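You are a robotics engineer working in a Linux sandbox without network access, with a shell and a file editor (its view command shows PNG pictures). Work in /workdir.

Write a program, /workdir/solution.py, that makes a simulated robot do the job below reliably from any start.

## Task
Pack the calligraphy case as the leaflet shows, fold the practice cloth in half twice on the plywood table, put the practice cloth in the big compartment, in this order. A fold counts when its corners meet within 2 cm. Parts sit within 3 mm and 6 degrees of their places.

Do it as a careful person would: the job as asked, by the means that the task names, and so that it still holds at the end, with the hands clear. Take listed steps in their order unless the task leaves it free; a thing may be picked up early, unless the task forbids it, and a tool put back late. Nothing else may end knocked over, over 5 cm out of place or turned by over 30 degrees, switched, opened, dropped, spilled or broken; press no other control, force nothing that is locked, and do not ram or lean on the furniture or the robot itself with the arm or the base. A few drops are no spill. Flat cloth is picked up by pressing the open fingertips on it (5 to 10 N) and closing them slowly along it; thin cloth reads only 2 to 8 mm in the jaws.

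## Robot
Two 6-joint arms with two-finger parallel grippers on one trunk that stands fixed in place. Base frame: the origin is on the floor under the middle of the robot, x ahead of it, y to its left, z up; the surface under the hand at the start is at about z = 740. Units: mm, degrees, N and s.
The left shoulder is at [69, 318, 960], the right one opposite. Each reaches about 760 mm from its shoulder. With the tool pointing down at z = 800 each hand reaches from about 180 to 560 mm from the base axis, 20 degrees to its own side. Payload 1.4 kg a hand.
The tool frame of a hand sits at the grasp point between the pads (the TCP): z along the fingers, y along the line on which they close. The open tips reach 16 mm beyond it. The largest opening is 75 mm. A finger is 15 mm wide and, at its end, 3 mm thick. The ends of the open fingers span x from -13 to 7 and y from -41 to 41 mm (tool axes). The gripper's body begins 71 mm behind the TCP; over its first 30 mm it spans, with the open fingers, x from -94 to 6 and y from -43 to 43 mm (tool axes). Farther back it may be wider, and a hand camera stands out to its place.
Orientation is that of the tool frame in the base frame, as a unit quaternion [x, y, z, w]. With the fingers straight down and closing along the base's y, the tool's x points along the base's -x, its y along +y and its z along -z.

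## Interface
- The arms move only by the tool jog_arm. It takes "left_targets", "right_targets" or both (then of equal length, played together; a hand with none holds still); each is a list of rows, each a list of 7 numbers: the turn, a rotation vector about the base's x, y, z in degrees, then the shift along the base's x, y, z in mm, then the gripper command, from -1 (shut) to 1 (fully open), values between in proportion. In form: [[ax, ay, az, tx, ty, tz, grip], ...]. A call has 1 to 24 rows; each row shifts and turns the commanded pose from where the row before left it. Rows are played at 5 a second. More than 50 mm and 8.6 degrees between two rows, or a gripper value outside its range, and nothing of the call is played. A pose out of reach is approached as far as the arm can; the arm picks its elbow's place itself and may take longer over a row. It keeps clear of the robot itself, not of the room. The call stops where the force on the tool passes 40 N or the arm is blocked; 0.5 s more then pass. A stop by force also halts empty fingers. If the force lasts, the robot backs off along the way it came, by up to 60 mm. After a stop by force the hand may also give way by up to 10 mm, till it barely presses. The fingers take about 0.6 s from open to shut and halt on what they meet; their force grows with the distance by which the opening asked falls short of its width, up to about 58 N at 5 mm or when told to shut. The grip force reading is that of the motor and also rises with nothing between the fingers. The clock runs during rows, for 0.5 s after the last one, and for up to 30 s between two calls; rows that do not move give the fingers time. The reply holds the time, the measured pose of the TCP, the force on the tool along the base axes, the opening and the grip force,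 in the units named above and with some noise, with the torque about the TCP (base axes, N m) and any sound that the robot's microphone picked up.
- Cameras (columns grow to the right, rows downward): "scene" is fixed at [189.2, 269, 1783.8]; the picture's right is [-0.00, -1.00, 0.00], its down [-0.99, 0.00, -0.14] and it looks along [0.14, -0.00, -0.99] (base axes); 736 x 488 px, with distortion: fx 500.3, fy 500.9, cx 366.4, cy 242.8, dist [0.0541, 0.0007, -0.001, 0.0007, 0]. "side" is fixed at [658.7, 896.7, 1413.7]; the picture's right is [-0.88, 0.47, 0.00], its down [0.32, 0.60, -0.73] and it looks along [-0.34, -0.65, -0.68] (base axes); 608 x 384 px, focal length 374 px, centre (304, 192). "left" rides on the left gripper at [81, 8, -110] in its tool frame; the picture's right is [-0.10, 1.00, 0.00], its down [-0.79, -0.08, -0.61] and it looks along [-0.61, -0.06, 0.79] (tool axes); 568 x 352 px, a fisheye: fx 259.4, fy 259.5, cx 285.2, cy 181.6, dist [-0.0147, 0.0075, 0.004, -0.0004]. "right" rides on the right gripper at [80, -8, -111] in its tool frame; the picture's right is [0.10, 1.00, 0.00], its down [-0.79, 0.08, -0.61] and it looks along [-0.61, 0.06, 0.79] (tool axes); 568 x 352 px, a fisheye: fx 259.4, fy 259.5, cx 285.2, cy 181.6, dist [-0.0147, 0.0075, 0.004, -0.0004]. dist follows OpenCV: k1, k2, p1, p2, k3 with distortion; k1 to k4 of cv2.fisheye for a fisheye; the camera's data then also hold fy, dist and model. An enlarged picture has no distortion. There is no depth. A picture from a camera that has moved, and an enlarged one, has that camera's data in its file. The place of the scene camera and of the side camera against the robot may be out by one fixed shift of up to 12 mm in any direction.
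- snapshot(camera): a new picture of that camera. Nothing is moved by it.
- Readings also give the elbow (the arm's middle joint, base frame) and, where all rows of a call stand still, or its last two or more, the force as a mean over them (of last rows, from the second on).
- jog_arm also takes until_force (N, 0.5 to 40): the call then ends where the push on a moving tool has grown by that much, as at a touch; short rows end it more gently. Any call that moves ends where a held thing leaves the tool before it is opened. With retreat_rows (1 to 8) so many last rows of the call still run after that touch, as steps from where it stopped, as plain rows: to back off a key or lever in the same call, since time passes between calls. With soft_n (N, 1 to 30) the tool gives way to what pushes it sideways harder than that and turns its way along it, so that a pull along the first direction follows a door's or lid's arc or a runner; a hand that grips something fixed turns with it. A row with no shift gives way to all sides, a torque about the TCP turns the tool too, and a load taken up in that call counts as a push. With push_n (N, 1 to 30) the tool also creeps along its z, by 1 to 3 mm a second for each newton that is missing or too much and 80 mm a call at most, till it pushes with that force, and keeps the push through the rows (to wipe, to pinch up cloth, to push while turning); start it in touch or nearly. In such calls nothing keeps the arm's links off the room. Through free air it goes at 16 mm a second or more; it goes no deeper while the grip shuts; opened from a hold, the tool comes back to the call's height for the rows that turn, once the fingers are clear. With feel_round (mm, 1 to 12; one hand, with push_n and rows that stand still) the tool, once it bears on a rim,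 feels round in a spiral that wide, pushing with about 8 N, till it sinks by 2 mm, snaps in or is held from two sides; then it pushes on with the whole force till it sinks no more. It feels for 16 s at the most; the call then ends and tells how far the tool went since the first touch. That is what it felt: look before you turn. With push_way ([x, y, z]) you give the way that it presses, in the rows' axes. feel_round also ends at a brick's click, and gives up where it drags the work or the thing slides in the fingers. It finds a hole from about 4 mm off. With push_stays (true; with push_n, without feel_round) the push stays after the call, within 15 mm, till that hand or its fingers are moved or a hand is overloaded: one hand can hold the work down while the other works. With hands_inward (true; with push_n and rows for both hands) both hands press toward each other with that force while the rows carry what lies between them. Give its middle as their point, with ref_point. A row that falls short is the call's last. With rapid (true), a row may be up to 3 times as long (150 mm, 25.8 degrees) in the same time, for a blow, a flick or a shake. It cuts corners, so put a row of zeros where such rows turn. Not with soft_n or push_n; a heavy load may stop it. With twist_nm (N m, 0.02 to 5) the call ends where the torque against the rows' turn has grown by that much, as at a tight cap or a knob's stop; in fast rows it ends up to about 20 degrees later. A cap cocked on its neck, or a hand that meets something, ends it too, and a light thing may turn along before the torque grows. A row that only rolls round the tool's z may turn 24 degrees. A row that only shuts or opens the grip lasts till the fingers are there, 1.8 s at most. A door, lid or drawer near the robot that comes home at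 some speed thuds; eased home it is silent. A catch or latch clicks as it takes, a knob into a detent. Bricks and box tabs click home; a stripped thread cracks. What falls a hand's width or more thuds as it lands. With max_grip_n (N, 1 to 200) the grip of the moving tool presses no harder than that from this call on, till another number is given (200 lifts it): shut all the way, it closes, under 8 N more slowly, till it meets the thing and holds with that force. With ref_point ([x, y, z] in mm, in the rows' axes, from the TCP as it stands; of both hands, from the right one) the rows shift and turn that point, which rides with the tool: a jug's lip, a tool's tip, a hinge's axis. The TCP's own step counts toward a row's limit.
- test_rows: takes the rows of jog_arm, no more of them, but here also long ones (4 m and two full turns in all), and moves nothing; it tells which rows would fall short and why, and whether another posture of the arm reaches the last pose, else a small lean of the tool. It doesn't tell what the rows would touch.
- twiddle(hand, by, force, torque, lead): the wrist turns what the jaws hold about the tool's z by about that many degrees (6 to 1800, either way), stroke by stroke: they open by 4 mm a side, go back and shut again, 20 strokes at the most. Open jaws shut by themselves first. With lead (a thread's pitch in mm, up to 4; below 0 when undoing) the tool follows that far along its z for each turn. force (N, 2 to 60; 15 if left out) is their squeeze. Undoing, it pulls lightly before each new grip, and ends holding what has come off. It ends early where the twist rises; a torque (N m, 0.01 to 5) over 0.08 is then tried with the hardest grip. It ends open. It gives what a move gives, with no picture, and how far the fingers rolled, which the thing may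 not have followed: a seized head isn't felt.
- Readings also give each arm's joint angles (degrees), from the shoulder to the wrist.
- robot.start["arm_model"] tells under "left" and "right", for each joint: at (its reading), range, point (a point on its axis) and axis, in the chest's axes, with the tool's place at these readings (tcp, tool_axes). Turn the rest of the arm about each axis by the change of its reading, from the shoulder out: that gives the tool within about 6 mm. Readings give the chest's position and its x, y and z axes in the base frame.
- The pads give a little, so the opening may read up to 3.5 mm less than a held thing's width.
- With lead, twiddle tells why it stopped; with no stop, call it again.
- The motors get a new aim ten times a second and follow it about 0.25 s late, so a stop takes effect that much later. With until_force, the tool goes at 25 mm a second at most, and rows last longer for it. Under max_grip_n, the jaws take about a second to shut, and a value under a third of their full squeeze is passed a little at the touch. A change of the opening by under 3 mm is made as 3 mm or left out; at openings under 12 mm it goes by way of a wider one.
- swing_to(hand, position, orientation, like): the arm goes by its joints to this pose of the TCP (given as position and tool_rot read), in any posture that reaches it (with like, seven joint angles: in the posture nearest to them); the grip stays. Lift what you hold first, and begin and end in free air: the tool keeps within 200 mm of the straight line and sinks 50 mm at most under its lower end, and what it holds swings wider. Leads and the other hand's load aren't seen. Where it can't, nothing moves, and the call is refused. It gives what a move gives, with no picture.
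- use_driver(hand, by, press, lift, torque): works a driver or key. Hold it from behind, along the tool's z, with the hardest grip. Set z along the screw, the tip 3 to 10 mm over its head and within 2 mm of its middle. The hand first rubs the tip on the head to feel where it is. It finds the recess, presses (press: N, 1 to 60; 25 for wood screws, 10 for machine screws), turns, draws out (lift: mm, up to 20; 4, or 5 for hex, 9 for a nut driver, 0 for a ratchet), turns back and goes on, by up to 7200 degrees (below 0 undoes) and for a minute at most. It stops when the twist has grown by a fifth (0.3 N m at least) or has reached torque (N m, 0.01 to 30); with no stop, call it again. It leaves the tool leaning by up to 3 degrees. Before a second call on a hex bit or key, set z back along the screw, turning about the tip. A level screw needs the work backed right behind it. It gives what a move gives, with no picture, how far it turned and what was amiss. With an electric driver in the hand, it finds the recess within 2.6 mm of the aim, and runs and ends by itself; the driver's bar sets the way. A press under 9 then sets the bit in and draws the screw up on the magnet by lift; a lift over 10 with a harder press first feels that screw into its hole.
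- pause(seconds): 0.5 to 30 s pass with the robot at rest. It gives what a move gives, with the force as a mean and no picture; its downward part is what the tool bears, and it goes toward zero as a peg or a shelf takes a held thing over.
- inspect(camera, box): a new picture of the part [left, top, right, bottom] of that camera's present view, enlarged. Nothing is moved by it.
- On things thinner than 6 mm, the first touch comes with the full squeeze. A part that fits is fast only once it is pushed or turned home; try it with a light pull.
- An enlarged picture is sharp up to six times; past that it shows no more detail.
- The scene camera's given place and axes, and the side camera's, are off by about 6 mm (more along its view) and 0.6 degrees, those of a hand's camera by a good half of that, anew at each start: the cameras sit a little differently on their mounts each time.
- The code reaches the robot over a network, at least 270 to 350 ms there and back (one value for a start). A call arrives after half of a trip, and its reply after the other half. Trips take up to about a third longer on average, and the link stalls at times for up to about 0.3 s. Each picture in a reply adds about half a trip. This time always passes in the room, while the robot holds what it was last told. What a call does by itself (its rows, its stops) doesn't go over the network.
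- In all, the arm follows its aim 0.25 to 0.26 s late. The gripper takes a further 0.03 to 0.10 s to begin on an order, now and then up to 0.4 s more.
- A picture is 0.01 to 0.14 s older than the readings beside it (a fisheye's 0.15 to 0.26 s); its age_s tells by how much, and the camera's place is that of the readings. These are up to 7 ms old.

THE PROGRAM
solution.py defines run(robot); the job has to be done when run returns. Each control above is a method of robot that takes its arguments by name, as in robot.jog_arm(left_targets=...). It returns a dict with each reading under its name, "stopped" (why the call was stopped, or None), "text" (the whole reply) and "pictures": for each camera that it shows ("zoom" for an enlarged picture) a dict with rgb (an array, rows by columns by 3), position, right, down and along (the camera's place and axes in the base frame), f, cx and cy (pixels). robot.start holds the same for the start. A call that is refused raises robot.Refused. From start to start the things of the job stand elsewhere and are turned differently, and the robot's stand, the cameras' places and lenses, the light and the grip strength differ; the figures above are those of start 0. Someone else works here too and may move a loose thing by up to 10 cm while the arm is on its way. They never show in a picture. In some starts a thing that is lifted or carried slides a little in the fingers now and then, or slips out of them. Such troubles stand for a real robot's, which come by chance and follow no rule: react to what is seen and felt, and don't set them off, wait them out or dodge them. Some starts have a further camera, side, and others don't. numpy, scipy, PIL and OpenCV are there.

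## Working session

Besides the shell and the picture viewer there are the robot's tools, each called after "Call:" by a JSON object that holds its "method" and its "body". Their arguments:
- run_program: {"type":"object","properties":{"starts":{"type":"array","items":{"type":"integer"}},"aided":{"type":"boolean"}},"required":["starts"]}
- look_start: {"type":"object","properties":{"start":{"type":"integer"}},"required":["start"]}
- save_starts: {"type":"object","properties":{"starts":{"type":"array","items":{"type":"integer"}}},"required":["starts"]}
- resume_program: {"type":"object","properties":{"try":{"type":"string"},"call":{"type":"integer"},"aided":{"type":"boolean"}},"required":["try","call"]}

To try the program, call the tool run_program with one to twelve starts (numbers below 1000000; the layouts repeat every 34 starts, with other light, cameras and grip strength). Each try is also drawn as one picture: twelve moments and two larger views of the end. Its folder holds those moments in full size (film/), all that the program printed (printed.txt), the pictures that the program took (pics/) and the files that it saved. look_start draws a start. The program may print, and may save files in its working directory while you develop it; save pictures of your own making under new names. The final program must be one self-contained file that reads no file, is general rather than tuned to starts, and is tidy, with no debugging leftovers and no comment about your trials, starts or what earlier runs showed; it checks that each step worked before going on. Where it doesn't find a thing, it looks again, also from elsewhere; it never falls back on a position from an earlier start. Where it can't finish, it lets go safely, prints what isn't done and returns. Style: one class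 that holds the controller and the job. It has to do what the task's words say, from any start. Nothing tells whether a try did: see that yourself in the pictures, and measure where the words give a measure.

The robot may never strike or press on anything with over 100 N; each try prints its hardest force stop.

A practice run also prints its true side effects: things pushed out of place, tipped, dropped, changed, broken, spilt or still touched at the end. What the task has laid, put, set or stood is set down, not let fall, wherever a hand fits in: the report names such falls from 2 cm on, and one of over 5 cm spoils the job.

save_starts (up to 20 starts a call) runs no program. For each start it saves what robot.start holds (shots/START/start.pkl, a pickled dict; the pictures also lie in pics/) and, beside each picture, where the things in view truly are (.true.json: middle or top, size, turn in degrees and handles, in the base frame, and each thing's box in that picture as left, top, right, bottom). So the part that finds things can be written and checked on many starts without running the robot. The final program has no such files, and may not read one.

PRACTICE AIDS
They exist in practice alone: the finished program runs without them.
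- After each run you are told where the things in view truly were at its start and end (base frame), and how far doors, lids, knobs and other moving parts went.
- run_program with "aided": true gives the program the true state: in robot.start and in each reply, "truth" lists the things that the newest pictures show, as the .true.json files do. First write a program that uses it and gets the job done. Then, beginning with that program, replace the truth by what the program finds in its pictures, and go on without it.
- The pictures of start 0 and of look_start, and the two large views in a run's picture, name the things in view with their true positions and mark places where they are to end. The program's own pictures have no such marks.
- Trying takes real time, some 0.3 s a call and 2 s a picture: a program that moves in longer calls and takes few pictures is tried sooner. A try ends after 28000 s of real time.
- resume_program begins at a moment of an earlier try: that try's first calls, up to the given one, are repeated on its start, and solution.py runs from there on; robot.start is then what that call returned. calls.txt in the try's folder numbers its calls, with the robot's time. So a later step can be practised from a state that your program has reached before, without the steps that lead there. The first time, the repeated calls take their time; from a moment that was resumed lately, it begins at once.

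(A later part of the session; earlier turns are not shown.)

```bash
cd /workdir; cat src/40_control.py
```

```text
class Job:
    """The controller of the robot and the job that it does."""

    def __init__(self, robot):
        self.robot = robot
        self.random = np.random.default_rng(0)
        self.arms = {hand: self.new_arm(hand) for hand in SIDE}
        self.overhead = Record(pose=camera_pose(robot.start['pictures']['scene']))
        self.whites = {}
        self.case, self.board, self.rails, self.leaflet = (
            Record(shape=shape, pose=None) for shape in (CASE, BOARD, RAILS, LEAFLET))
        self.trunk = Record(shape=TRUNK, pose=np.eye(4))
        self.table = None
        self.parts = make_parts()

    # ---------------------------------------------------------------------------------------- arms

    def new_arm(self, hand):
        start = self.robot.start
        pose = self.read_pose(start, hand)
        mount = inverse(pose) @ camera_pose(start['pictures'][hand])
        return Record(command=pose, q=backward(hand, pose), slack=np.zeros(6), grip=1.0,
                      gap=start[hand + '_finger_gap'], errors=ERROR_MEAN.copy(),
                      doubt=np.diag(ERROR_SPREAD ** 2), leads=LEADS.copy(), given_mount=mount,
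                      mount=mount, held=None, hold=None, astray=False)

    @staticmethod
    def read_pose(reply, hand):
        T = shift(reply[hand + '_position'])
        T[:3, :3] = Rotation.from_quat(reply[hand + '_tool_rot']).as_matrix()
        return T

    def links(self, hand, errors=None):
        """The true angles of an arm's links."""
        arm = self.arms[hand]
        errors = arm.errors if errors is None else errors
        return arm.q + joint_errors(hand, arm.q, errors) + errors[LASH] * arm.slack

    def tool(self, hand):
        return true_pose(hand, self.links(hand), self.arms[hand].errors)

    def readings_for(self, hand, links):
        errors = self.arms[hand].errors
        return links - joint_errors(hand, links - joint_errors(hand, links, errors), errors)

    def reach_margin(self, hand, T):
        """Degrees left to the nearest joint limit at these tool poses; negative out of reach."""
        errors = self.arms[hand].errors
        q = true_links(hand, T, errors) - errors[OFFSET]
        return np.nan_to_num(np.minimum(q - JOINT_LOW, JOINT_HIGH - q).min(-1), nan=-90.0)

    def note(self, reply):
        """Take over the readings of a reply. The local calibration fades with the way gone."""
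        for hand, arm in self.arms.items():
            q = backward(hand, self.read_pose(reply, hand))
            gone = q - arm.q
            arm.q, arm.gap = q, reply[hand + '_finger_gap']
            kept = np.ones(36)
            kept[LOCAL] = np.exp(-norm(gone) / 50 - min(norm(gone), 1) / 12)
            arm.errors = arm.errors * kept
            arm.doubt = arm.doubt * np.outer(kept, kept) + np.diag((1 - kept ** 2) * ERROR_SPREAD ** 2)
        return reply

    def swing(self, hand, T):
        """Go through free air to a pose as it is read; this also fixes the commanded pose."""
        arm = self.arms[hand]
        before = arm.q
        self.note(self.robot.swing_to(hand=hand, position=origin(T).tolist(),
                                      orientation=Rotation.from_matrix(T[:3, :3]).as_quat().tolist()))
        arm.command, arm.astray = T, False
        arm.slack = np.clip(arm.slack + (arm.q - before) / 0.25, -1, 1)

    @staticmethod
    def rows(start, poses, grip):
        before = np.concatenate([start[None], poses[:-1]])
        return np.c_[untwist(poses @ inverse(before))[:, :3], origin(poses) - origin(before),
                     np.broadcast_to(grip, len(poses))]

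    def send(self, commands, grips=None, **options):
        """Play commanded poses, a row each, for one hand or both. False if they fell short.

        A stop makes the measured poses the commanded ones, for both arms.
        """
        rows = {hand: self.rows(self.arms[hand].command, poses, (grips or {}).get(hand, self.arms[hand].grip))
                for hand, poses in commands.items()}
        count = len(next(iter(commands.values())))
        for part in np.array_split(np.arange(count), -(-count // 24)):
            reply = self.note(self.robot.jog_arm(
                **{hand + '_targets': rows[hand][part].tolist() for hand in rows}, **options))
            short = 'out of reach' in reply['text']
            for hand, arm in self.arms.items():
                if hand in rows:
                    arm.command, arm.grip = commands[hand][part[-1]], float(rows[hand][part[-1], 6])
                    arm.astray |= short or 'push_n' in options
                if reply['stopped'] or short and hand in rows:
                    arm.command = forward(hand, arm.q)
            if reply['stopped'] or short:
                return False
        return True

    def allowed(self, hand, T):
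        """Whether the robot would let the tool go to a pose; it keeps well clear of its own body."""
        arm = self.arms[hand]
        aim = self.readings_for(hand, true_links(hand, shift((-4, 0, 0)) @ T, arm.errors))
        if np.isnan(aim).any():
            return True
        poses = forward(hand, np.linspace(backward(hand, arm.command), aim, 7)[1:])
        reply = self.robot.test_rows(**{hand + '_targets': self.rows(arm.command, poses, arm.grip).tolist()})
        return "robot's body" not in reply['text']

    def move(self, paths, pace=30.0, grips=None, learn=False):
        """Take one hand or both through true tool poses, by at most pace mm a row.

        Each joint's command leads it by its friction and by what the load makes it sag, so that it
        arrives where it should. Slow moves through free air can teach the leads.
        """
        ways, counts = {}, 1
        for hand, path in paths.items():
            way = true_links(hand, np.reshape(path, (-1, 4, 4)), self.arms[hand].errors)
            if self.reach_margin(hand, np.reshape(path, (-1, 4, 4))).min() < -2.5:
                raise RuntimeError(f'a pose is out of the {hand} arm\'s reach')
            ways[hand] = way = np.vstack([self.links(hand), way])
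            poses = forward(hand, way)
            steps = untwist(inverse(poses[:-1]) @ poses[1:])
            need = np.max([norm(steps[:, 3:]), 5 * norm(steps[:, :3]),
                           4 * np.abs(np.diff(way, axis=0)).max(1)], 0)
            counts = np.maximum(counts, np.ceil(need / pace).astype(int))
        aims = {}
        for hand, way in ways.items():
            arm = self.arms[hand]
            links = np.vstack([np.linspace(a, b, n + 1)[1:] for a, b, n in zip(way, way[1:], counts)])
            sense, offsets = np.zeros(6), []
            for leg in np.diff(way, axis=0):
                sense = np.where(np.abs(leg) > 0.04, np.sign(leg), sense)
                arm.slack = np.where(sense == 0, arm.slack, sense)
                lead = (arm.leads[0] * (1 - sense) + arm.leads[1] * (1 + sense)) / 2
                offsets.append(lead - arm.errors[LASH] * arm.slack)
            aim = self.readings_for(hand, links) + np.repeat(offsets, counts, 0)
            if arm.held:
                torque = arm.held.mass * 9.81 * levers(hand, links, origin(arm.hold)) / 1000
                aim += np.degrees(torque / STIFFNESS)
            aim = np.clip(aim, JOINT_LOW + 0.3, JOINT_HIGH - 0.3)
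            aims[hand] = np.vstack([backward(hand, arm.command), aim, aim[-1]])
        done = self.send(self.within_row_limits(aims), grips)
        for hand, way in ways.items():
            leg, short = way[-1] - way[-2], np.clip(way[-1] - self.links(hand), -0.6, 0.6)
            if done and learn:
                leads = self.arms[hand].leads + 0.35 * short * np.array([leg < -0.3, leg > 0.3])
                self.arms[hand].leads = LEADS * np.clip(leads / LEADS, 0.5, 1.7)
        return done

    @staticmethod
    def within_row_limits(aims):
        """Commanded poses along joint angles, with every step that is too long for a row halved."""
        while True:
            poses = {hand: forward(hand, q) for hand, q in aims.items()}
            steps = np.array([untwist(inverse(T[:-1]) @ T[1:]) for T in poses.values()])
            long = np.flatnonzero(((norm(steps[..., :3]) > 8.4) | (norm(steps[..., 3:]) > 49)).any(0))
            if not len(long):
                return {hand: T[1:] for hand, T in poses.items()}
            aims = {hand: np.insert(q, long + 1, (q[long] + q[long + 1]) / 2, 0)
                    for hand, q in aims.items()}

    def set_gap(self, hand, gap, rows=1, **options):
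        """Open or shut the fingers to a gap, over so many rows, with the arm at rest."""
        arm = self.arms[hand]
        grips = np.linspace(arm.grip, np.clip(gap / 37.5 - 1, -1, 1), rows + 1)[1:]
        return self.send({hand: np.repeat(arm.command[None], rows, 0)}, {hand: grips}, **options)

    def bodies(self, but=None):
        """The things whose places are known."""
        things = [self.case, self.board, self.rails, *self.parts]
        return [thing for thing in things if thing.pose is not None and thing is not but]

    def obstacles(self, but=None):
        return widened(height_field([*self.bodies(but), self.leaflet, self.trunk]), 2)

    def raised(self, hand, T, height):
        """The pose that much higher, and tilted or drawn inward where the arm needs that."""
        bearing = turn(Z, heading(origin(T) - shoulder(hand)))
        lean, inward = grid(np.arange(-30, 61, 2), (0, 0.3, 0.6))
        poses = (shift(origin(T)) @ bearing @ shift(height * np.c_[-inward, 0 * lean, 1 + 0 * lean])
                 @ turn(Y, -lean) @ inverse(bearing) @ shift(-origin(T)) @ T)
        cost = np.abs(lean) + 60 * inward - 100 * np.minimum(self.reach_margin(hand, poses), 2.5)
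        return poses[cost.argmin()]

    def route(self, hand, T):
        """The lowest and straightest way to a pose that keeps the hand and its load clear."""
        arm, here = self.arms[hand], self.tool(hand)
        field = self.obstacles(arm.held)
        points = hand_points(arm.gap, 75 - arm.gap)[0]
        if arm.held:
            points = np.vstack([points, apply(arm.hold, arm.held.skin[:300])])
        best = (-np.inf, None)
        for rise, inward in sorted(zip(*grid(np.arange(0, 200, 10), (0, 50, 100, 150))), key=sum):
            level = min(here[2, 3], T[2, 3]) + rise
            path = [self.raised(hand, E, level - E[2, 3]) if level > E[2, 3] else E for E in (here, T)]
            if inward:
                middle = true_pose(hand, true_links(hand, np.array(path), arm.errors).mean(0), arm.errors)
                path.insert(1, shift(inward * unit((shoulder(hand) - origin(middle)) * (1, 1, 0))) @ middle)
            if self.reach_margin(hand, np.array(path)).min() > -2:
                links = true_links(hand, np.array(path), arm.errors)
                way = np.linspace(links[:-1], links[1:], 24).reshape(-1, 6)
                room = headroom(field, apply(true_pose(hand, way, arm.errors), points)).min()
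                if room > best[0] + 3 or room > 16:
                    best = room, path
                if room > 16:
                    break
        return [*(best[1] or []), T]

    def travel(self, hand, T, gap=None):
        """Go to a pose through free air. If the command has gone astray, fix it on arrival."""
        arm = self.arms[hand]
        grips = None if gap is None else {hand: min(gap / 37.5 - 1, 1)}
        done = self.move({hand: self.route(hand, T)}, 24 if arm.held else 36, grips)
        if done and (arm.astray or norm(origin(self.tool(hand) - T)) > 9):
            with suppress(self.robot.Refused):
                self.swing(hand, forward(hand, arm.q))
        return done

    def park(self, hand, bearing=PARKED[0]):
        """Take an arm out of the way, to its own side."""
        q = np.r_[SIDE[hand] * bearing, PARKED[1:]]
        arm = self.arms[hand]
        if np.abs(arm.q - q)[1:4].max() > 8 or SIDE[hand] * arm.q[0] < bearing - 8:
            self.travel(hand, true_pose(hand, q, arm.errors))

    # ------------------------------------------------------------------------------------- cameras

    def white(self, camera, picture):
        if camera not in self.whites:
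            self.whites[camera] = white_point(picture['rgb'])
        return self.whites[camera]

    def scene_view(self, centre=None, width=None):
        """A picture from above: all of it, or enlarged so that it spans width mm about a point."""
        if centre is None:
            picture = self.robot.snapshot(camera='scene')['pictures']['scene']
            return make_view(picture, self.overhead, white=self.white('scene', picture))
        lens = self.robot.start['pictures']['scene']
        size = np.array(lens['rgb'].shape[1::-1], float)
        seen = apply(inverse(self.overhead.pose), centre)
        box = size * np.clip(width * lens['f'] / seen[2] / size[0], 1 / 6, 1)
        corner = np.clip(pixels(lens, seen) - box / 2, 0, size - box)
        reply = self.robot.inspect(camera='scene', box=np.r_[corner, corner + box].astype(int).tolist())
        picture = reply['pictures']['zoom']
        given = inverse(camera_pose(lens)) @ camera_pose(picture)
        return make_view(picture, self.overhead, given, self.whites['scene'])

    def hand_view(self, hand):
        """A picture from a hand at rest, on a carrier that stands for the tool."""
        arm = self.arms[hand]
        for _ in range(4):
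            picture = self.robot.snapshot(camera=hand)['pictures'][hand]
            pose = camera_pose(picture) @ inverse(arm.given_mount)
            crept = norm(origin(pose) - origin(forward(hand, arm.q)))
            arm.q = backward(hand, pose)
            if crept < 1.0:
                break
        return make_view(picture, Record(pose=self.tool(hand)), arm.mount, self.white(hand, picture),
                         [gripper_blocker(arm.gap)])

    def tool_doubt(self, hand):
        """How the tool's pose varies with the arm's errors, and the covariance that results."""
        arm = self.arms[hand]
        back = inverse(self.tool(hand))
        varied = [true_pose(hand, self.links(hand, e), e) for e in arm.errors + 0.01 * np.eye(36)]
        slope = untwist(back @ np.array(varied)).T / 0.01
        return slope, slope @ arm.doubt @ slope.T + np.diag([0.02] * 3 + [0.05] * 3) ** 2

    def localise(self, hand, view, landmarks, others=()):
        """Find the tool's pose from the landmarks in its picture and calibrate the arm with it."""
        arm, tool = self.arms[hand], view.carrier
        slope, doubt = self.tool_doubt(hand)
        expected, best = tool.pose, None
        spread = np.sqrt(np.diag(doubt))
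        blur = view.picture['f'] * (np.radians(spread[:3].max()) + spread[3:].max() / 250)
        span = float(np.clip(2 * blur, 4, 30))
        for attempt in range(16 if span > 10 else 4):
            scatter = self.random.multivariate_normal(np.zeros(6), doubt) * min(attempt, 2) * 0.6
            tool.pose = expected @ twist(scatter)
            if span > 10 or attempt:
                u, v = np.degrees(best_slide(view, landmarks, max(span, 10), others) / view.picture['f'])
                tool.pose = tool.pose @ view.mount @ twist([v, -u, 0, 0, 0, 0]) @ inverse(view.mount)
            reaches = [r for r in (10, 7, 5) if r < span or attempt] + [4, 3, 2]
            fit = align([view], landmarks, [unknown(tool, doubt, expected)], reaches, others, 6)
            fit.met, fit.pose = fit.share @ fit.count / max(fit.count.sum(), 1), tool.pose
            if best is None or fit.met > best.met:
                best = fit
            if best.met > 0.75:
                break
        found = best.met > 0.6 and best.count.sum() > 40
        if found:
            gain = arm.doubt @ slope.T
            weight = best.information @ np.linalg.inv(np.eye(6) + doubt @ best.information)
            arm.errors = arm.errors + gain @ np.linalg.solve(doubt, untwist(inverse(expected) @ best.pose))
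            left = arm.doubt - gain @ weight @ gain.T
            arm.doubt = (left + left.T) / 2
        tool.pose = self.tool(hand)
        return found

    def find_mount(self, hand, picture):
        """Fit the camera's place on the hand to the outline of the fingers."""
        arm = self.arms[hand]
        fingers = Record(shape=finger_outline(arm.gap), pose=np.eye(4))
        camera = Record(pose=None)
        view, best = make_view(picture, camera), (0, arm.mount)
        for depth in (0, 3, -3):
            camera.pose = arm.given_mount @ lift(depth)
            slide = best_slide(view, [fingers], 16, spacing=3) * 115 / picture['f']
            camera.pose = camera.pose @ shift([*-slide, 0])
            prior = unknown(camera, [0.3] * 3 + [3] * 3, arm.given_mount)
            fit = align([view], [fingers], [prior], [6, 4, 3, 2, 2], spacing=2)
            best = max(best, (fit.share[0], camera.pose), key=lambda pair: pair[0])
        arm.mount = best[1]
        return best[0]

    # --------------------------------------------------------------------------- case, board, arms

    def find_furniture(self):
        """Locate the case and the board; their known sizes also set the scene camera right."""
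        flat = [1e-3, 1e-3, 3, 20, 20, 1e-3]
        given = self.overhead.pose
        for _ in range(3):
            whole = self.scene_view()
            self.case.pose = find_slab(whole, 240, 366, 24, lambda rgb: tints(rgb)[..., 0])
            self.board.pose = find_slab(whole, 330, 240, BOARD_TOP, lambda rgb: tints(rgb) @ (-1, 1, 0))
            bodies = [self.case, self.board]
            unknowns = [unknown(body, flat) for body in bodies]
            unknowns.append(unknown(self.overhead, [0.5, 0.5, 0.4, 4, 4, 8], given))
            align([whole], bodies, unknowns, [4, 3, 2, 2], spacing=3)
            views = [self.scene_view(origin(body.pose), 600) for body in bodies]
            fit = align(views, bodies, unknowns, [4, 3, 2, 2], spacing=3)
            if fit.share.min() > 0.55:
                self.rails.pose = self.board.pose
                self.leaflet.pose = find_leaflet(whole, self.case)
                self.table = find_table(whole)
                return whole
        raise RuntimeError('the case or the parts board was not found')

    def landmarks(self):
        return [self.case, self.board]

    def gaze(self, hand, target, height, swivel=0.0, tilt=10.0):
        """A tool pose at a height over the table, with the camera looking toward the target."""
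        yaw = heading(target - shoulder(hand))
        for back in range(0, 400, 20):
            place = apply(turn(Z, yaw), (-back, 0, 0)) + (*target[:2], TABLE + height)
            T = hand_pose(place, yaw + swivel, tilt)
            if self.reach_margin(hand, T) > 4:
                break
        return T

    def calibrate(self, hand):
        """Show the case to an arm's camera from several poses, then the board to the left one."""
        side, case, board = SIDE[hand], self.case.pose, self.board.pose
        stops = [(apply(case, (-40, 60 * side, 0)), 190, 0, 10),
                 (apply(case, (-60, 40 + 90 * side, 0)), 140, 40 * side, 25),
                 (apply(case, (-30, 70 + 130 * side, 0)), 130, -30 * side, 0)]
        if hand == 'left':
            stops += [(apply(board, (-30, -60, 0)), 190, 0, 10), (apply(board, (0, 0, 0)), 160, 40, 25)]
        found = 0
        for number, stop in enumerate(stops):
            self.swing(hand, self.gaze(hand, *stop))
            self.note(self.robot.pause(seconds=1.0))
            view = self.hand_view(hand)
            if not number:
                self.find_mount(hand, view.picture)
                view.mount = self.arms[hand].mount
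            found += self.localise(hand, view, self.landmarks(), self.bodies())
        if found < 2:
            raise RuntimeError(f'the {hand} camera does not recognise the case')
```

```bash
cd /workdir; cat src/60_parts.py; cat dev/sol_pack.py dev/trace_.py dev/build.py dev/ed.py
```

```text
    # -------------------------------------------------------------------------------- planning moves

    def seats(self, part):
        """Every pose in which the part would be packed."""
        base = self.case.pose if part.base is None else squared(part.base.pose, UP)
        packed = [other for other in self.parts if other.packed and other.name == part.name]
        spins = turn(Z, np.arange(0, 360, 360 / (part.symmetry or 12)))
        return np.array([base @ seat @ spin for seat in part.seats for spin in spins
                         if all(norm(origin(base @ seat) - origin(o.pose)) > 20
                                for o in packed if o is not part)])

    def misfit(self, part, pose):
        """The seat nearest to a pose, how far the pose is beside it at most, and how far above."""
        seats = self.seats(part)
        if not part.symmetry:
            seats = seats[:1] @ turn(Z, heading((inverse(seats[0]) @ pose)[:3, 0]))
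        points = part.shape.points[part.shape.points[:, 2] < 12 - part.height / 2 + 0.1]
        off = apply(pose, points) - apply(seats, points)
        k = norm(off).max(1).argmin()
        return Record(seat=seats[k], beside=norm(off[k, :, :2]).max(), above=off[k, :, 2].max())

    def stops(self, part, field):
        """Free, level places where the part can be set down on its way, and what each costs."""
        floors = [(self.case.pose @ shift(COMPARTMENT + (x, y, 0)), 0)
                  for x in (-65, 0, 65) for y in (-35, 0, 40)]
        if len(part.stances) > 1:
            floors += [(self.board.pose @ shift((x, y, BOARD_TOP)), 5)
                       for x, y in ((-110, -60), (-20, -60), (70, -60), (110, 40))]
        poses, costs = [], []
        for floor, cost in floors:
            for number, stance in enumerate(part.stances):
                depth = apply(stance, part.shape.points)[:, 2].min()
                for yaw in range(0, 360, 30):
                    poses.append(floor @ turn(Z, yaw) @ lift(-depth) @ stance)
                    costs.append(cost + 5 * number)
        poses = np.array(poses)
        free = headroom(widened(field, 8), apply(poses, part.skin[::3])).min(1) > -1
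        return poses[free], np.array(costs, float)[free]

    def strain(self, hand, T, spans, field):
        """What it costs to open or close the fingers at tool poses; infinite where it cannot be."""
        tilt = angle_between(T[..., :3, 2], -UP)
        spans = np.broadcast_to(np.ceil(spans), tilt.shape)
        margin, room = np.full(tilt.shape, -1.0), np.full(tilt.shape, -1.0)
        near = (tilt < 66) & (spans < 67)
        margin[near] = np.minimum(self.reach_margin(hand, T[near]),
                                  self.reach_margin(hand, lift(14) @ T[near]))
        for span in np.unique(spans[margin > 2]):
            points, keep_off = hand_points(span, 10)
            chosen = np.argwhere((margin > 2) & (spans == span))
            for chunk in np.array_split(chosen, 1 + len(chosen) // 2000):
                index = tuple(chunk.T)
                room[index] = (headroom(field, apply(T[index], points)) - keep_off).min(1)
        cost = 0.1 + (tilt / 12) ** 2 + np.maximum(0, 10 - margin) + 2 * np.maximum(0, 2 - room)
        return np.where(room > 0, cost, np.inf)

    def ways_askew(self, part, hand, onward, field):
        """A few ways to take a part that no square grasp suits, with their costs."""
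        ways = []
        for grasp, cost in zip(part.grasps, onward):
            T = part.pose @ grasp.pose
            if np.isfinite(cost) and T[2, 2] < -0.5 and abs(T[2, 1]) < 0.5:
                poses, costs = askew(part, grasp)
                costs = costs + cost + self.strain(hand, poses, grasp.width, field)
                ways += [(c, pose, grasp) for c, pose in zip(costs, poses) if np.isfinite(c)]
        found = []
        for cost, pose, grasp in sorted(ways, key=lambda way: way[0]):
            entry = straddled(part, grasp, pose)
            if entry and np.isfinite(self.strain(hand, part.pose @ entry.pose[None], entry.span, field)):
                found.append(Record(cost=cost, hand=hand, grasp=grasp, entry=entry))
            if len(found) == 30:
                break
        return found

    def plan(self, part):
        """The first grasp on the cheapest way to the part's seat, by way of stops where needed."""
        field = self.obstacles(part)
        stops, tolls = self.stops(part, field)
        seats = lift(part.drop) @ self.seats(part)
        poses = np.concatenate([stops, seats, part.pose[None]])
        holds, spans, prices = (np.array([getattr(grasp, key) for grasp in part.grasps])
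                                for key in ('pose', 'span', 'cost'))
        strains = {hand: self.strain(hand, poses[:, None] @ holds, spans, field) + prices
                   for hand in SIDE}
        strains['left'][len(stops):-1] = np.inf
        strains['right'][len(stops):-1] *= np.where(prices < 10, 4, np.inf)
        to_go = np.r_[np.full(len(stops), np.inf), np.zeros(len(seats))]
        for _ in range(4):
            onward = {hand: (strain[:-1] + to_go[:, None]).min(0) for hand, strain in strains.items()}
            totals = np.array([strains[hand] + onward[hand] for hand in SIDE])
            to_go[:len(stops)] = totals[:, :len(stops)].min((0, 2)) + tolls + 25
        ways = [Record(cost=cost, hand=hand, grasp=grasp, entry=grasp)
                for hand, costs in zip(SIDE, totals[:, -1])
                for grasp, cost in zip(part.grasps, costs) if np.isfinite(cost)]
        if len(ways) < 3:
            for hand in SIDE:
                ways += self.ways_askew(part, hand, onward[hand] + prices + 10, field)
        for way in sorted(ways, key=lambda way: way.cost + 12 * part.missed.count((way.hand, id(way.grasp)))):
            if self.allowed(way.hand, part.pose @ way.entry.pose):
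                return Record(**vars(way), source=part.pose, to_go=to_go, stops=len(stops),
                              places=inverse(self.case.pose) @ poses[:-1])
        raise RuntimeError(f'no hand can take the {part.name} where it lies')

    def destination(self, part, plan):
        """The best place for the part as the hand now holds it, and whether that is its seat."""
        places, field = self.case.pose @ plan.places, self.obstacles(part)
        for hold, slack in ((inverse(self.arms[plan.hand].hold), 1.5), (plan.grasp.pose, 0)):
            costs = self.strain(plan.hand, lift(slack) @ places @ hold, plan.grasp.width, field)
            costs[plan.stops:] *= np.inf if plan.hand == 'left' or plan.grasp.cost >= 10 else 4
            costs += np.minimum(plan.to_go, 1000)
            for k in np.argsort(costs)[:np.isfinite(costs).sum()]:
                if self.allowed(plan.hand, places[k] @ hold):
                    return places[k], k >= plan.stops
        return plan.source, False

    def opening(self, T, width, field):
        """The widest gap, of a few, with which the fingers fit round the part at this tool pose."""
        for extra in (24, 18, 14):
            points, keep_off = hand_points(width, extra + 2)
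            if width + extra <= 75 and (headroom(field, apply(lift(1.5) @ T, points)) > keep_off).all():
                return width + extra
        return min(width + 10, 75)

    # -------------------------------------------------------------------------------- handling parts

    def take_turn(self, hand):
        self.park('left' if hand == 'right' else 'right', 20)

    def run_up(self, hand, T, above):
        """A pose about at one above another, from which every joint has some way to go."""
        errors = self.arms[hand].errors
        links, start = true_links(hand, np.array([T, above]), errors)
        way = np.nan_to_num(start - links)
        way = np.where(way < 0, -1, 1) * np.maximum(np.abs(way), (0.6, 0.6, 0.6, 0.8, 0.8, 1.0))
        return true_pose(hand, links + way, errors)

    def measure_hold(self, hand, view, resting=False):
        """Fit the pose of the held part in the hand. False if it is not seen there.

        A brush's pitch hardly shows, and does not count: it pivots level as it is laid down.
        """
        arm = self.arms[hand]
        part, tool = arm.held, self.tool(hand)
        others, expected, fits = self.bodies(part), tool @ arm.hold, []
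        pitches, loose = ((0,), 0.02) if part.drop else ((0, 12, -12), 1)
        for spread, slips in ((0.5, [(0, 0)]), (4, grid(pitches, (0, 1)))):
            for pitch, slide in np.reshape(slips, (2, -1)).T:
                part.pose = tool @ turn(Y, pitch) @ arm.hold
                doubt = doubt_about(part.pose, tool, [0.7, 3 * spread * loose, 0.7, spread, 0.4, spread])
                if resting:
                    floor = doubt_about(part.pose, shift(origin(part.pose)), [99, 99, 99, 99, 99, 0.4])
                    spreads = [1, (2 + spread) * loose, 1.5, 1 + spread, 0.6, 1 + spread]
                    doubt = doubt_about(part.pose, tool, spreads)
                    doubt = np.linalg.inv(np.linalg.inv(doubt) + np.linalg.inv(floor))
                if slide:
                    steps = project(view, origin(part.pose) + np.array([tool[:3, 0], 0 * UP]))
                    way = steps[0] - steps[1]
                    slid = best_slide(view, [part], 24, others, 4) @ way / (way @ way)
                    part.pose = shift(slid * tool[:3, 0]) @ part.pose
                reaches = [9, 6, 4, 3, 2] if spread > 1 else [5, 3, 2]
                fit = align([view], [part], [unknown(part, doubt, expected)], reaches, others, 3)
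                fits.append(Record(edges=fit.share[0] - 0.06 * len(fits[:1]), pose=part.pose))
            if fits[0].edges > 0.8:
                break
        best = max(fits, key=lambda fit: fit.edges)
        part.pose = best.pose if best.edges > 0.4 else expected
        arm.hold = inverse(tool) @ part.pose
        return best.edges > 0.4

    def holds(self, hand, width):
        return width - 5 < self.arms[hand].gap < width + 4

    def pick(self, part, plan):
        """Take up a part. False if it was not as planned, and the hand is empty."""
        hand, grasp, entry = plan.hand, plan.grasp, plan.entry
        arm, field = self.arms[hand], self.obstacles(part)
        self.take_turn(hand)
        if not self.travel(hand, self.raised(hand, part.pose @ entry.pose, HOVER), max(entry.span + 14, 45)):
            part.missed.append((hand, id(grasp)))
            return False
        self.inspect_part(hand, part)
        if part.pose is None:
            return False
        part.pose = nearest_twin(part, part.pose, plan.source)
        T, change = part.pose @ entry.pose, untwist(inverse(plan.source) @ part.pose)
        if (norm(change[:3]) > 12 or norm(change[3:]) > 10
                or np.isinf(self.strain(hand, lift(0.7) @ T[None], entry.span, field))):
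            return False
        gap, outward = self.opening(T, entry.span, field), unit(UP - T[2, 1] * T[:3, 1])
        above = shift(headroom_needed(part, T) * outward) @ T
        if self.reach_margin(hand, above) < 1:
            above = lift(14) @ T
        for _ in range(3):
            self.move({hand: [self.run_up(hand, above, lift(10) @ above), above]}, 6,
                      {hand: gap / 37.5 - 1}, learn=True)
            if norm(origin(self.tool(hand) - above)[:2]) < (gap - entry.span) / 6:
                break
        self.move({hand: T}, 6)
        if self.tool(hand)[2, 3] > T[2, 3] + 1.2:
            self.move({hand: T}, 6)
        if norm(origin(self.tool(hand) - T)) < 5:
            self.set_gap(hand, grasp.width - 1, 3 if entry is grasp else 8)
            self.set_gap(hand, 0, 2)
        rolled = part.shape.polished and (arm.gap > 16.6) != (grasp.width > 17)
        if rolled or not self.holds(hand, grasp.width):
            if self.holds(hand, grasp.width):
                part.pose = part.pose @ turn(X, 90)
            else:
                part.missed.append((hand, id(grasp)))
            self.release(hand, gap)
            self.inspect_part(hand, part)
            return False
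        hold = inverse(self.tool(hand)) @ part.pose
        hold = squared(hold, np.array([0.0, 1, 0]), hold[:3, :3] @ grasp.pose[:3, 1])
        arm.held, arm.hold = part, shift((0, -apply(hold, origin(grasp.pose))[1], 0)) @ hold
        self.measure_hold(hand, self.look(hand), resting=entry is grasp)
        return True

    def release(self, hand, gap):
        """Open the fingers to a gap and lift the hand clear."""
        arm = self.arms[hand]
        if arm.held:
            arm.held.pose = self.tool(hand) @ arm.hold
        arm.grip, arm.held = max(arm.grip, (arm.gap - 4) / 37.5 - 1), None
        self.set_gap(hand, gap, 4)
        here = self.tool(hand)
        self.move({hand: [self.raised(hand, here, height) for height in (12, HOVER + 10)]}, 10)

    def set_down(self, hand, T):
        """Lower the held part onto a floor, with the tool at this pose."""
        for _ in range(2):
            if not self.move({hand: [self.run_up(hand, lift(7) @ T, lift(17) @ T), lift(7) @ T]}, 7, learn=True):
                return
            if norm(origin(self.tool(hand) - T) - 7 * UP) < 3:
                break
        for depth in (1.5, 3, 5):
            if not self.move({hand: lift(-depth) @ T}, 3) or self.tool(hand)[2, 3] < T[2, 3] + 1:
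                return

    def aim(self, hand, part, seat):
        """The turns of shoulder and wrist that put the held part on its pocket's rim, centred.

        Also gives how many mm a degree of each joint moves the part.
        """
        arm = self.arms[hand]
        links = self.links(hand) + np.vstack([np.zeros(6), 0.1 * np.eye(6)])
        poses = inverse(seat) @ true_pose(hand, links, arm.errors) @ arm.hold
        foot = part.height / 2 * UP
        miss = np.c_[apply(poses, -foot) + foot - part.depth * UP,
                     part.radius * poses[:, 1, 0] if part.symmetry else links[:, 5] - links[0, 5]]
        slope, turns, used = (miss[1:] - miss[0]) / 0.1, np.zeros(6), [1, 3, 4, 5]
        turns[used] = np.linalg.solve(slope[used].T, -miss[0])
        return turns, norm(slope)

    def insert(self, hand, part):
        """Line the held part up over its seat and lower it in. False if it did not go in.

        The joints stick and slip, so the fewer move, the better the aim: the wrist alone lines
        the part up, and the shoulder alone takes it past the rim.
        """
        arm, shoulder_only = self.arms[hand], np.eye(6)[1]
        for _ in range(5):
            seat = self.misfit(part, part.pose).seat
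            T = lift(part.depth) @ seat @ inverse(arm.hold)
            if self.reach_margin(hand, T) < 1:
                return False
            links = true_links(hand, T, arm.errors)
            per_mm = shoulder_only * np.degrees(1 / levers(hand, links, origin(arm.hold))[1])
            T = true_pose(hand, links + 6.5 * per_mm, arm.errors)
            path = [self.run_up(hand, T, lift(10) @ T), T]
            for nudge in range(9):
                if not self.move({hand: path}, 5, learn=True):
                    return False
                view = self.look(hand)
                if not view.placed or not self.measure_hold(hand, view):
                    return False
                turns, reach = self.aim(hand, part, seat)
                wrong = np.abs(turns) * reach > (0.8 if part.drop else 0.4) + 0.04 * nudge
                lost = abs(turns[1] / per_mm[1] + 6.5) > 6
                wrong[1] = False
                if lost or not wrong.any():
                    break
                end = self.links(hand) + turns * wrong
                start = end - np.sign(turns) * wrong * np.maximum(np.abs(turns), 0.6)
                path = true_pose(hand, np.array([start, end]), arm.errors)
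            if lost or np.abs(turns * reach)[3:].max() > 1.6:
                continue
            past_rim = true_pose(hand, self.links(hand) + turns * shoulder_only - 2.5 * per_mm, arm.errors)
            if not self.move({hand: [past_rim, lift(part.drop - 2) @ seat @ inverse(arm.hold)]}, 3):
                return False
            self.measure_hold(hand, self.look(hand))
            fit = self.misfit(part, part.pose)
            if fit.above < part.drop + 2.5 and fit.beside < 2.4:
                return True
        return False

    def carry(self, part, plan):
        """Bring the held part to its seat or to a stop on the way, and let go of it there."""
        hand, arm, width = plan.hand, self.arms[plan.hand], plan.grasp.width
        self.move({hand: [self.raised(hand, self.tool(hand), height) for height in (8, HOVER)]}, 8)
        for _ in range(4):
            if not self.holds(hand, width):
                break
            place, final = self.destination(part, plan)
            hover = self.raised(hand, place @ inverse(arm.hold), HOVER - 10 + final * part.depth)
            if not self.travel(hand, hover):
                continue
            view = self.look(hand)
            if not view.placed:
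                self.survey()
                continue
            self.measure_hold(hand, view)
            if self.reach_margin(hand, place @ inverse(arm.hold)) < 1:
                continue
            if not final:
                self.set_down(hand, place @ inverse(arm.hold))
            elif not self.insert(hand, part):
                plan.to_go[plan.stops:] += 40
                self.move({hand: self.raised(hand, self.tool(hand), 20)}, 8)
                continue
            if self.holds(hand, width):
                self.release(hand, self.opening(self.tool(hand), width, self.obstacles(part)))
                part.pose = self.misfit(part, part.pose).seat if final else part.pose
                self.inspect_part(hand, part)
                return
        if self.holds(hand, width):
            raise RuntimeError(f'the {part.name} could not be set down')
        self.release(hand, 75)
        part.pose = None

    def pack(self, part):
        for _ in range(12):
            if part.pose is None:
                self.seek(part)
            fit = self.misfit(part, part.pose)
            part.packed = fit.beside < 2.8 and fit.above < 2.5
            if part.packed:
                return
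            plan = self.plan(part)
            if self.pick(part, plan):
                self.carry(part, plan)
        raise RuntimeError(f'the {part.name} would not go into its place')
import sys; sys.path.insert(0,'/workdir/dev')
from trace_ import *
def work(job):
    job.prepare()
    for k,part in enumerate(job.parts):
        checkpoint(job,f'p{k}')
        job.pack(part)
    checkpoint(job,'packed')
def run(robot): guarded(robot,work)
"""dev only: logging of the part handling"""
from rig import *
import rig
def tru(name):
    t=STATE.truth if isinstance(STATE.truth,list) else STATE.truth.get('things',[]) if STATE.truth else []
    key={'beige brush':'beige writing brush','brown brush':'brown writing brush','paperweight':'brass paperweight','paste pot':'seal paste pot','ink stone':'ink stone','pot cover':'paste pot cover','stone cover':'ink stone cover','seal':'stone seal','ink bottle':'black ink bottle'}.get(name)
    return [(x['centre'],x['yaw'],x['tilt']) for x in t if x['name']==key]
def pose(T): return 'None' if T is None else f'{origin(T).round(1)} yaw {heading(T[:3,0]):.1f} lean {angle_between(T[:3,2],UP):.1f}'
def save(view,bodies,tag,others=(),scale=2):
    os.makedirs('ov',exist_ok=True); cv2.imwrite(f'ov/{STATE.n:04d}_{tag}.jpg',draw(view,[b for b in bodies if b.pose is not None],scale,others),[cv2.IMWRITE_JPEG_QUALITY,88])
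def rec(r,part,view,spot,reach,field,others,expected=None):
    log('recognise',part.name,f'merit {r.merit:.2f}',[(round(float(f.edges),2),round(float(f.colour),2)) for f in r.fits[:5]],pose(r.pose),'moved',None if expected is None else (origin(r.pose)-origin(expected)).round(1),'true',tru(part.name))
    if expected is not None: save(view,[part],'rec',others)
after(M,'recognise',rec)
def planned(r,s,part): 
    T=part.pose@r.entry.pose; log('PLAN',part.name,r.hand,'grasp',origin(r.grasp.pose).round(1),'cost',r.grasp.cost,'' if r.entry is r.grasp else 'ASKEW %s'%untwist(inverse(r.grasp.pose)@r.entry.pose).round(),'tool',origin(T).round(),'tilt',round(angle_between(T[:3,2],-UP)),'q',true_links(r.hand,T,s.arms[r.hand].errors).round())
after(Job,'plan',planned)
after(Job,'destination',lambda r,s,part,plan:log('dest',pose(inverse(s.case.pose)@r[0]),r[1]))
after(Job,'pick',lambda r,s,part,plan:log('PICK',part.name,r,'gap',s.arms[plan.hand].gap))
def pre_hold(s,hand,view,resting=False): return s.arms[hand].hold,time.process_time()
def held(r,p,s,hand,view,resting=False):
    arm=s.arms[hand]; part=arm.held; d=untwist(arm.hold@inverse(p[0])); d[3:]=origin(arm.hold)-origin(p[0])
    txt=''
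    if hand=='right' and not resting:
        f=s.misfit(part,part.pose); txt=f'beside {f.beside:.2f} above {f.above:.1f} off {untwist(inverse(f.seat)@part.pose)}'
    log('hold',hand,r,LAST.fit.count,LAST.fit.share,'change',d,txt,'cpu',round(time.process_time()-p[1],2),'true',tru(part.name),'est',pose(part.pose)); save(view,[part,s.case,s.board],'hold',s.bodies(part))
after(Job,'measure_hold',held,pre_hold)
after(Job,'insert',lambda r,s,hand,part:log('INSERT',part.name,r))
def packed(r,s,part):
    f=s.misfit(part,part.pose); log('PACKED',part.name,f'beside {f.beside:.2f} above {f.above:.2f}')
after(Job,'pack',packed)
after(Job,'set_gap',lambda r,s,hand,gap,*a,**k:log('gap',hand,gap,'->',s.arms[hand].gap))
after(Job,'survey',lambda r,s:log('SURVEY',[(p.name,None if p.pose is None else origin(p.pose).round().tolist()) for p in s.parts if not p.packed]))
def guarded(robot,fn):
    robot=Recorder(robot); job=STATE.job=Job(robot)
    try: fn(job)
    except Exception as e:
        log(traceback.format_exc()); print('FAILED',repr(e)[:200],'at call',STATE.n)
after(Job,'aim',lambda r,s,hand,part,seat:log('aim mm',(r[0]*r[1])[[1,3,4,5]]))
def checkpoint(job,tag):
    d={k:v for k,v in vars(job).items() if k!='robot'}; pickle.dump((d,job.robot.start),open(f'ck_{STATE.n}_{tag}.pkl','wb'))
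def restore(job,f):
    d,start=pickle.load(open(f,'rb')); new=make_parts()
    for p,o in zip(new,d['parts']): p.pose,p.packed=o.pose,o.packed
    for k,shape in (('case',CASE),('board',BOARD),('rails',RAILS),('leaflet',LEAFLET),('trunk',TRUNK)): d[k].shape=shape
    d['parts']=new; vars(job).update(d); job.robot.start=start
import glob
open('/workdir/dev/main.py','w').write(''.join(open(f).read() for f in sorted(glob.glob('/workdir/src/[0-9]*.py'))))
def sub(f,a,b):
    f='/workdir/src/'+f; s=open(f).read(); assert s.count(a)==1,(f,a,s.count(a)); open(f,'w').write(s.replace(a,b))
def between(f,a,b,new):
    """replace from the start of a up to the start of b"""
    f='/workdir/src/'+f; s=open(f).read(); assert s.count(a)==1,(f,a,s.count(a)); i=s.index(a); j=s.index(b,i+1) if b else len(s); open(f,'w').write(s[:i]+new+s[j:])
```

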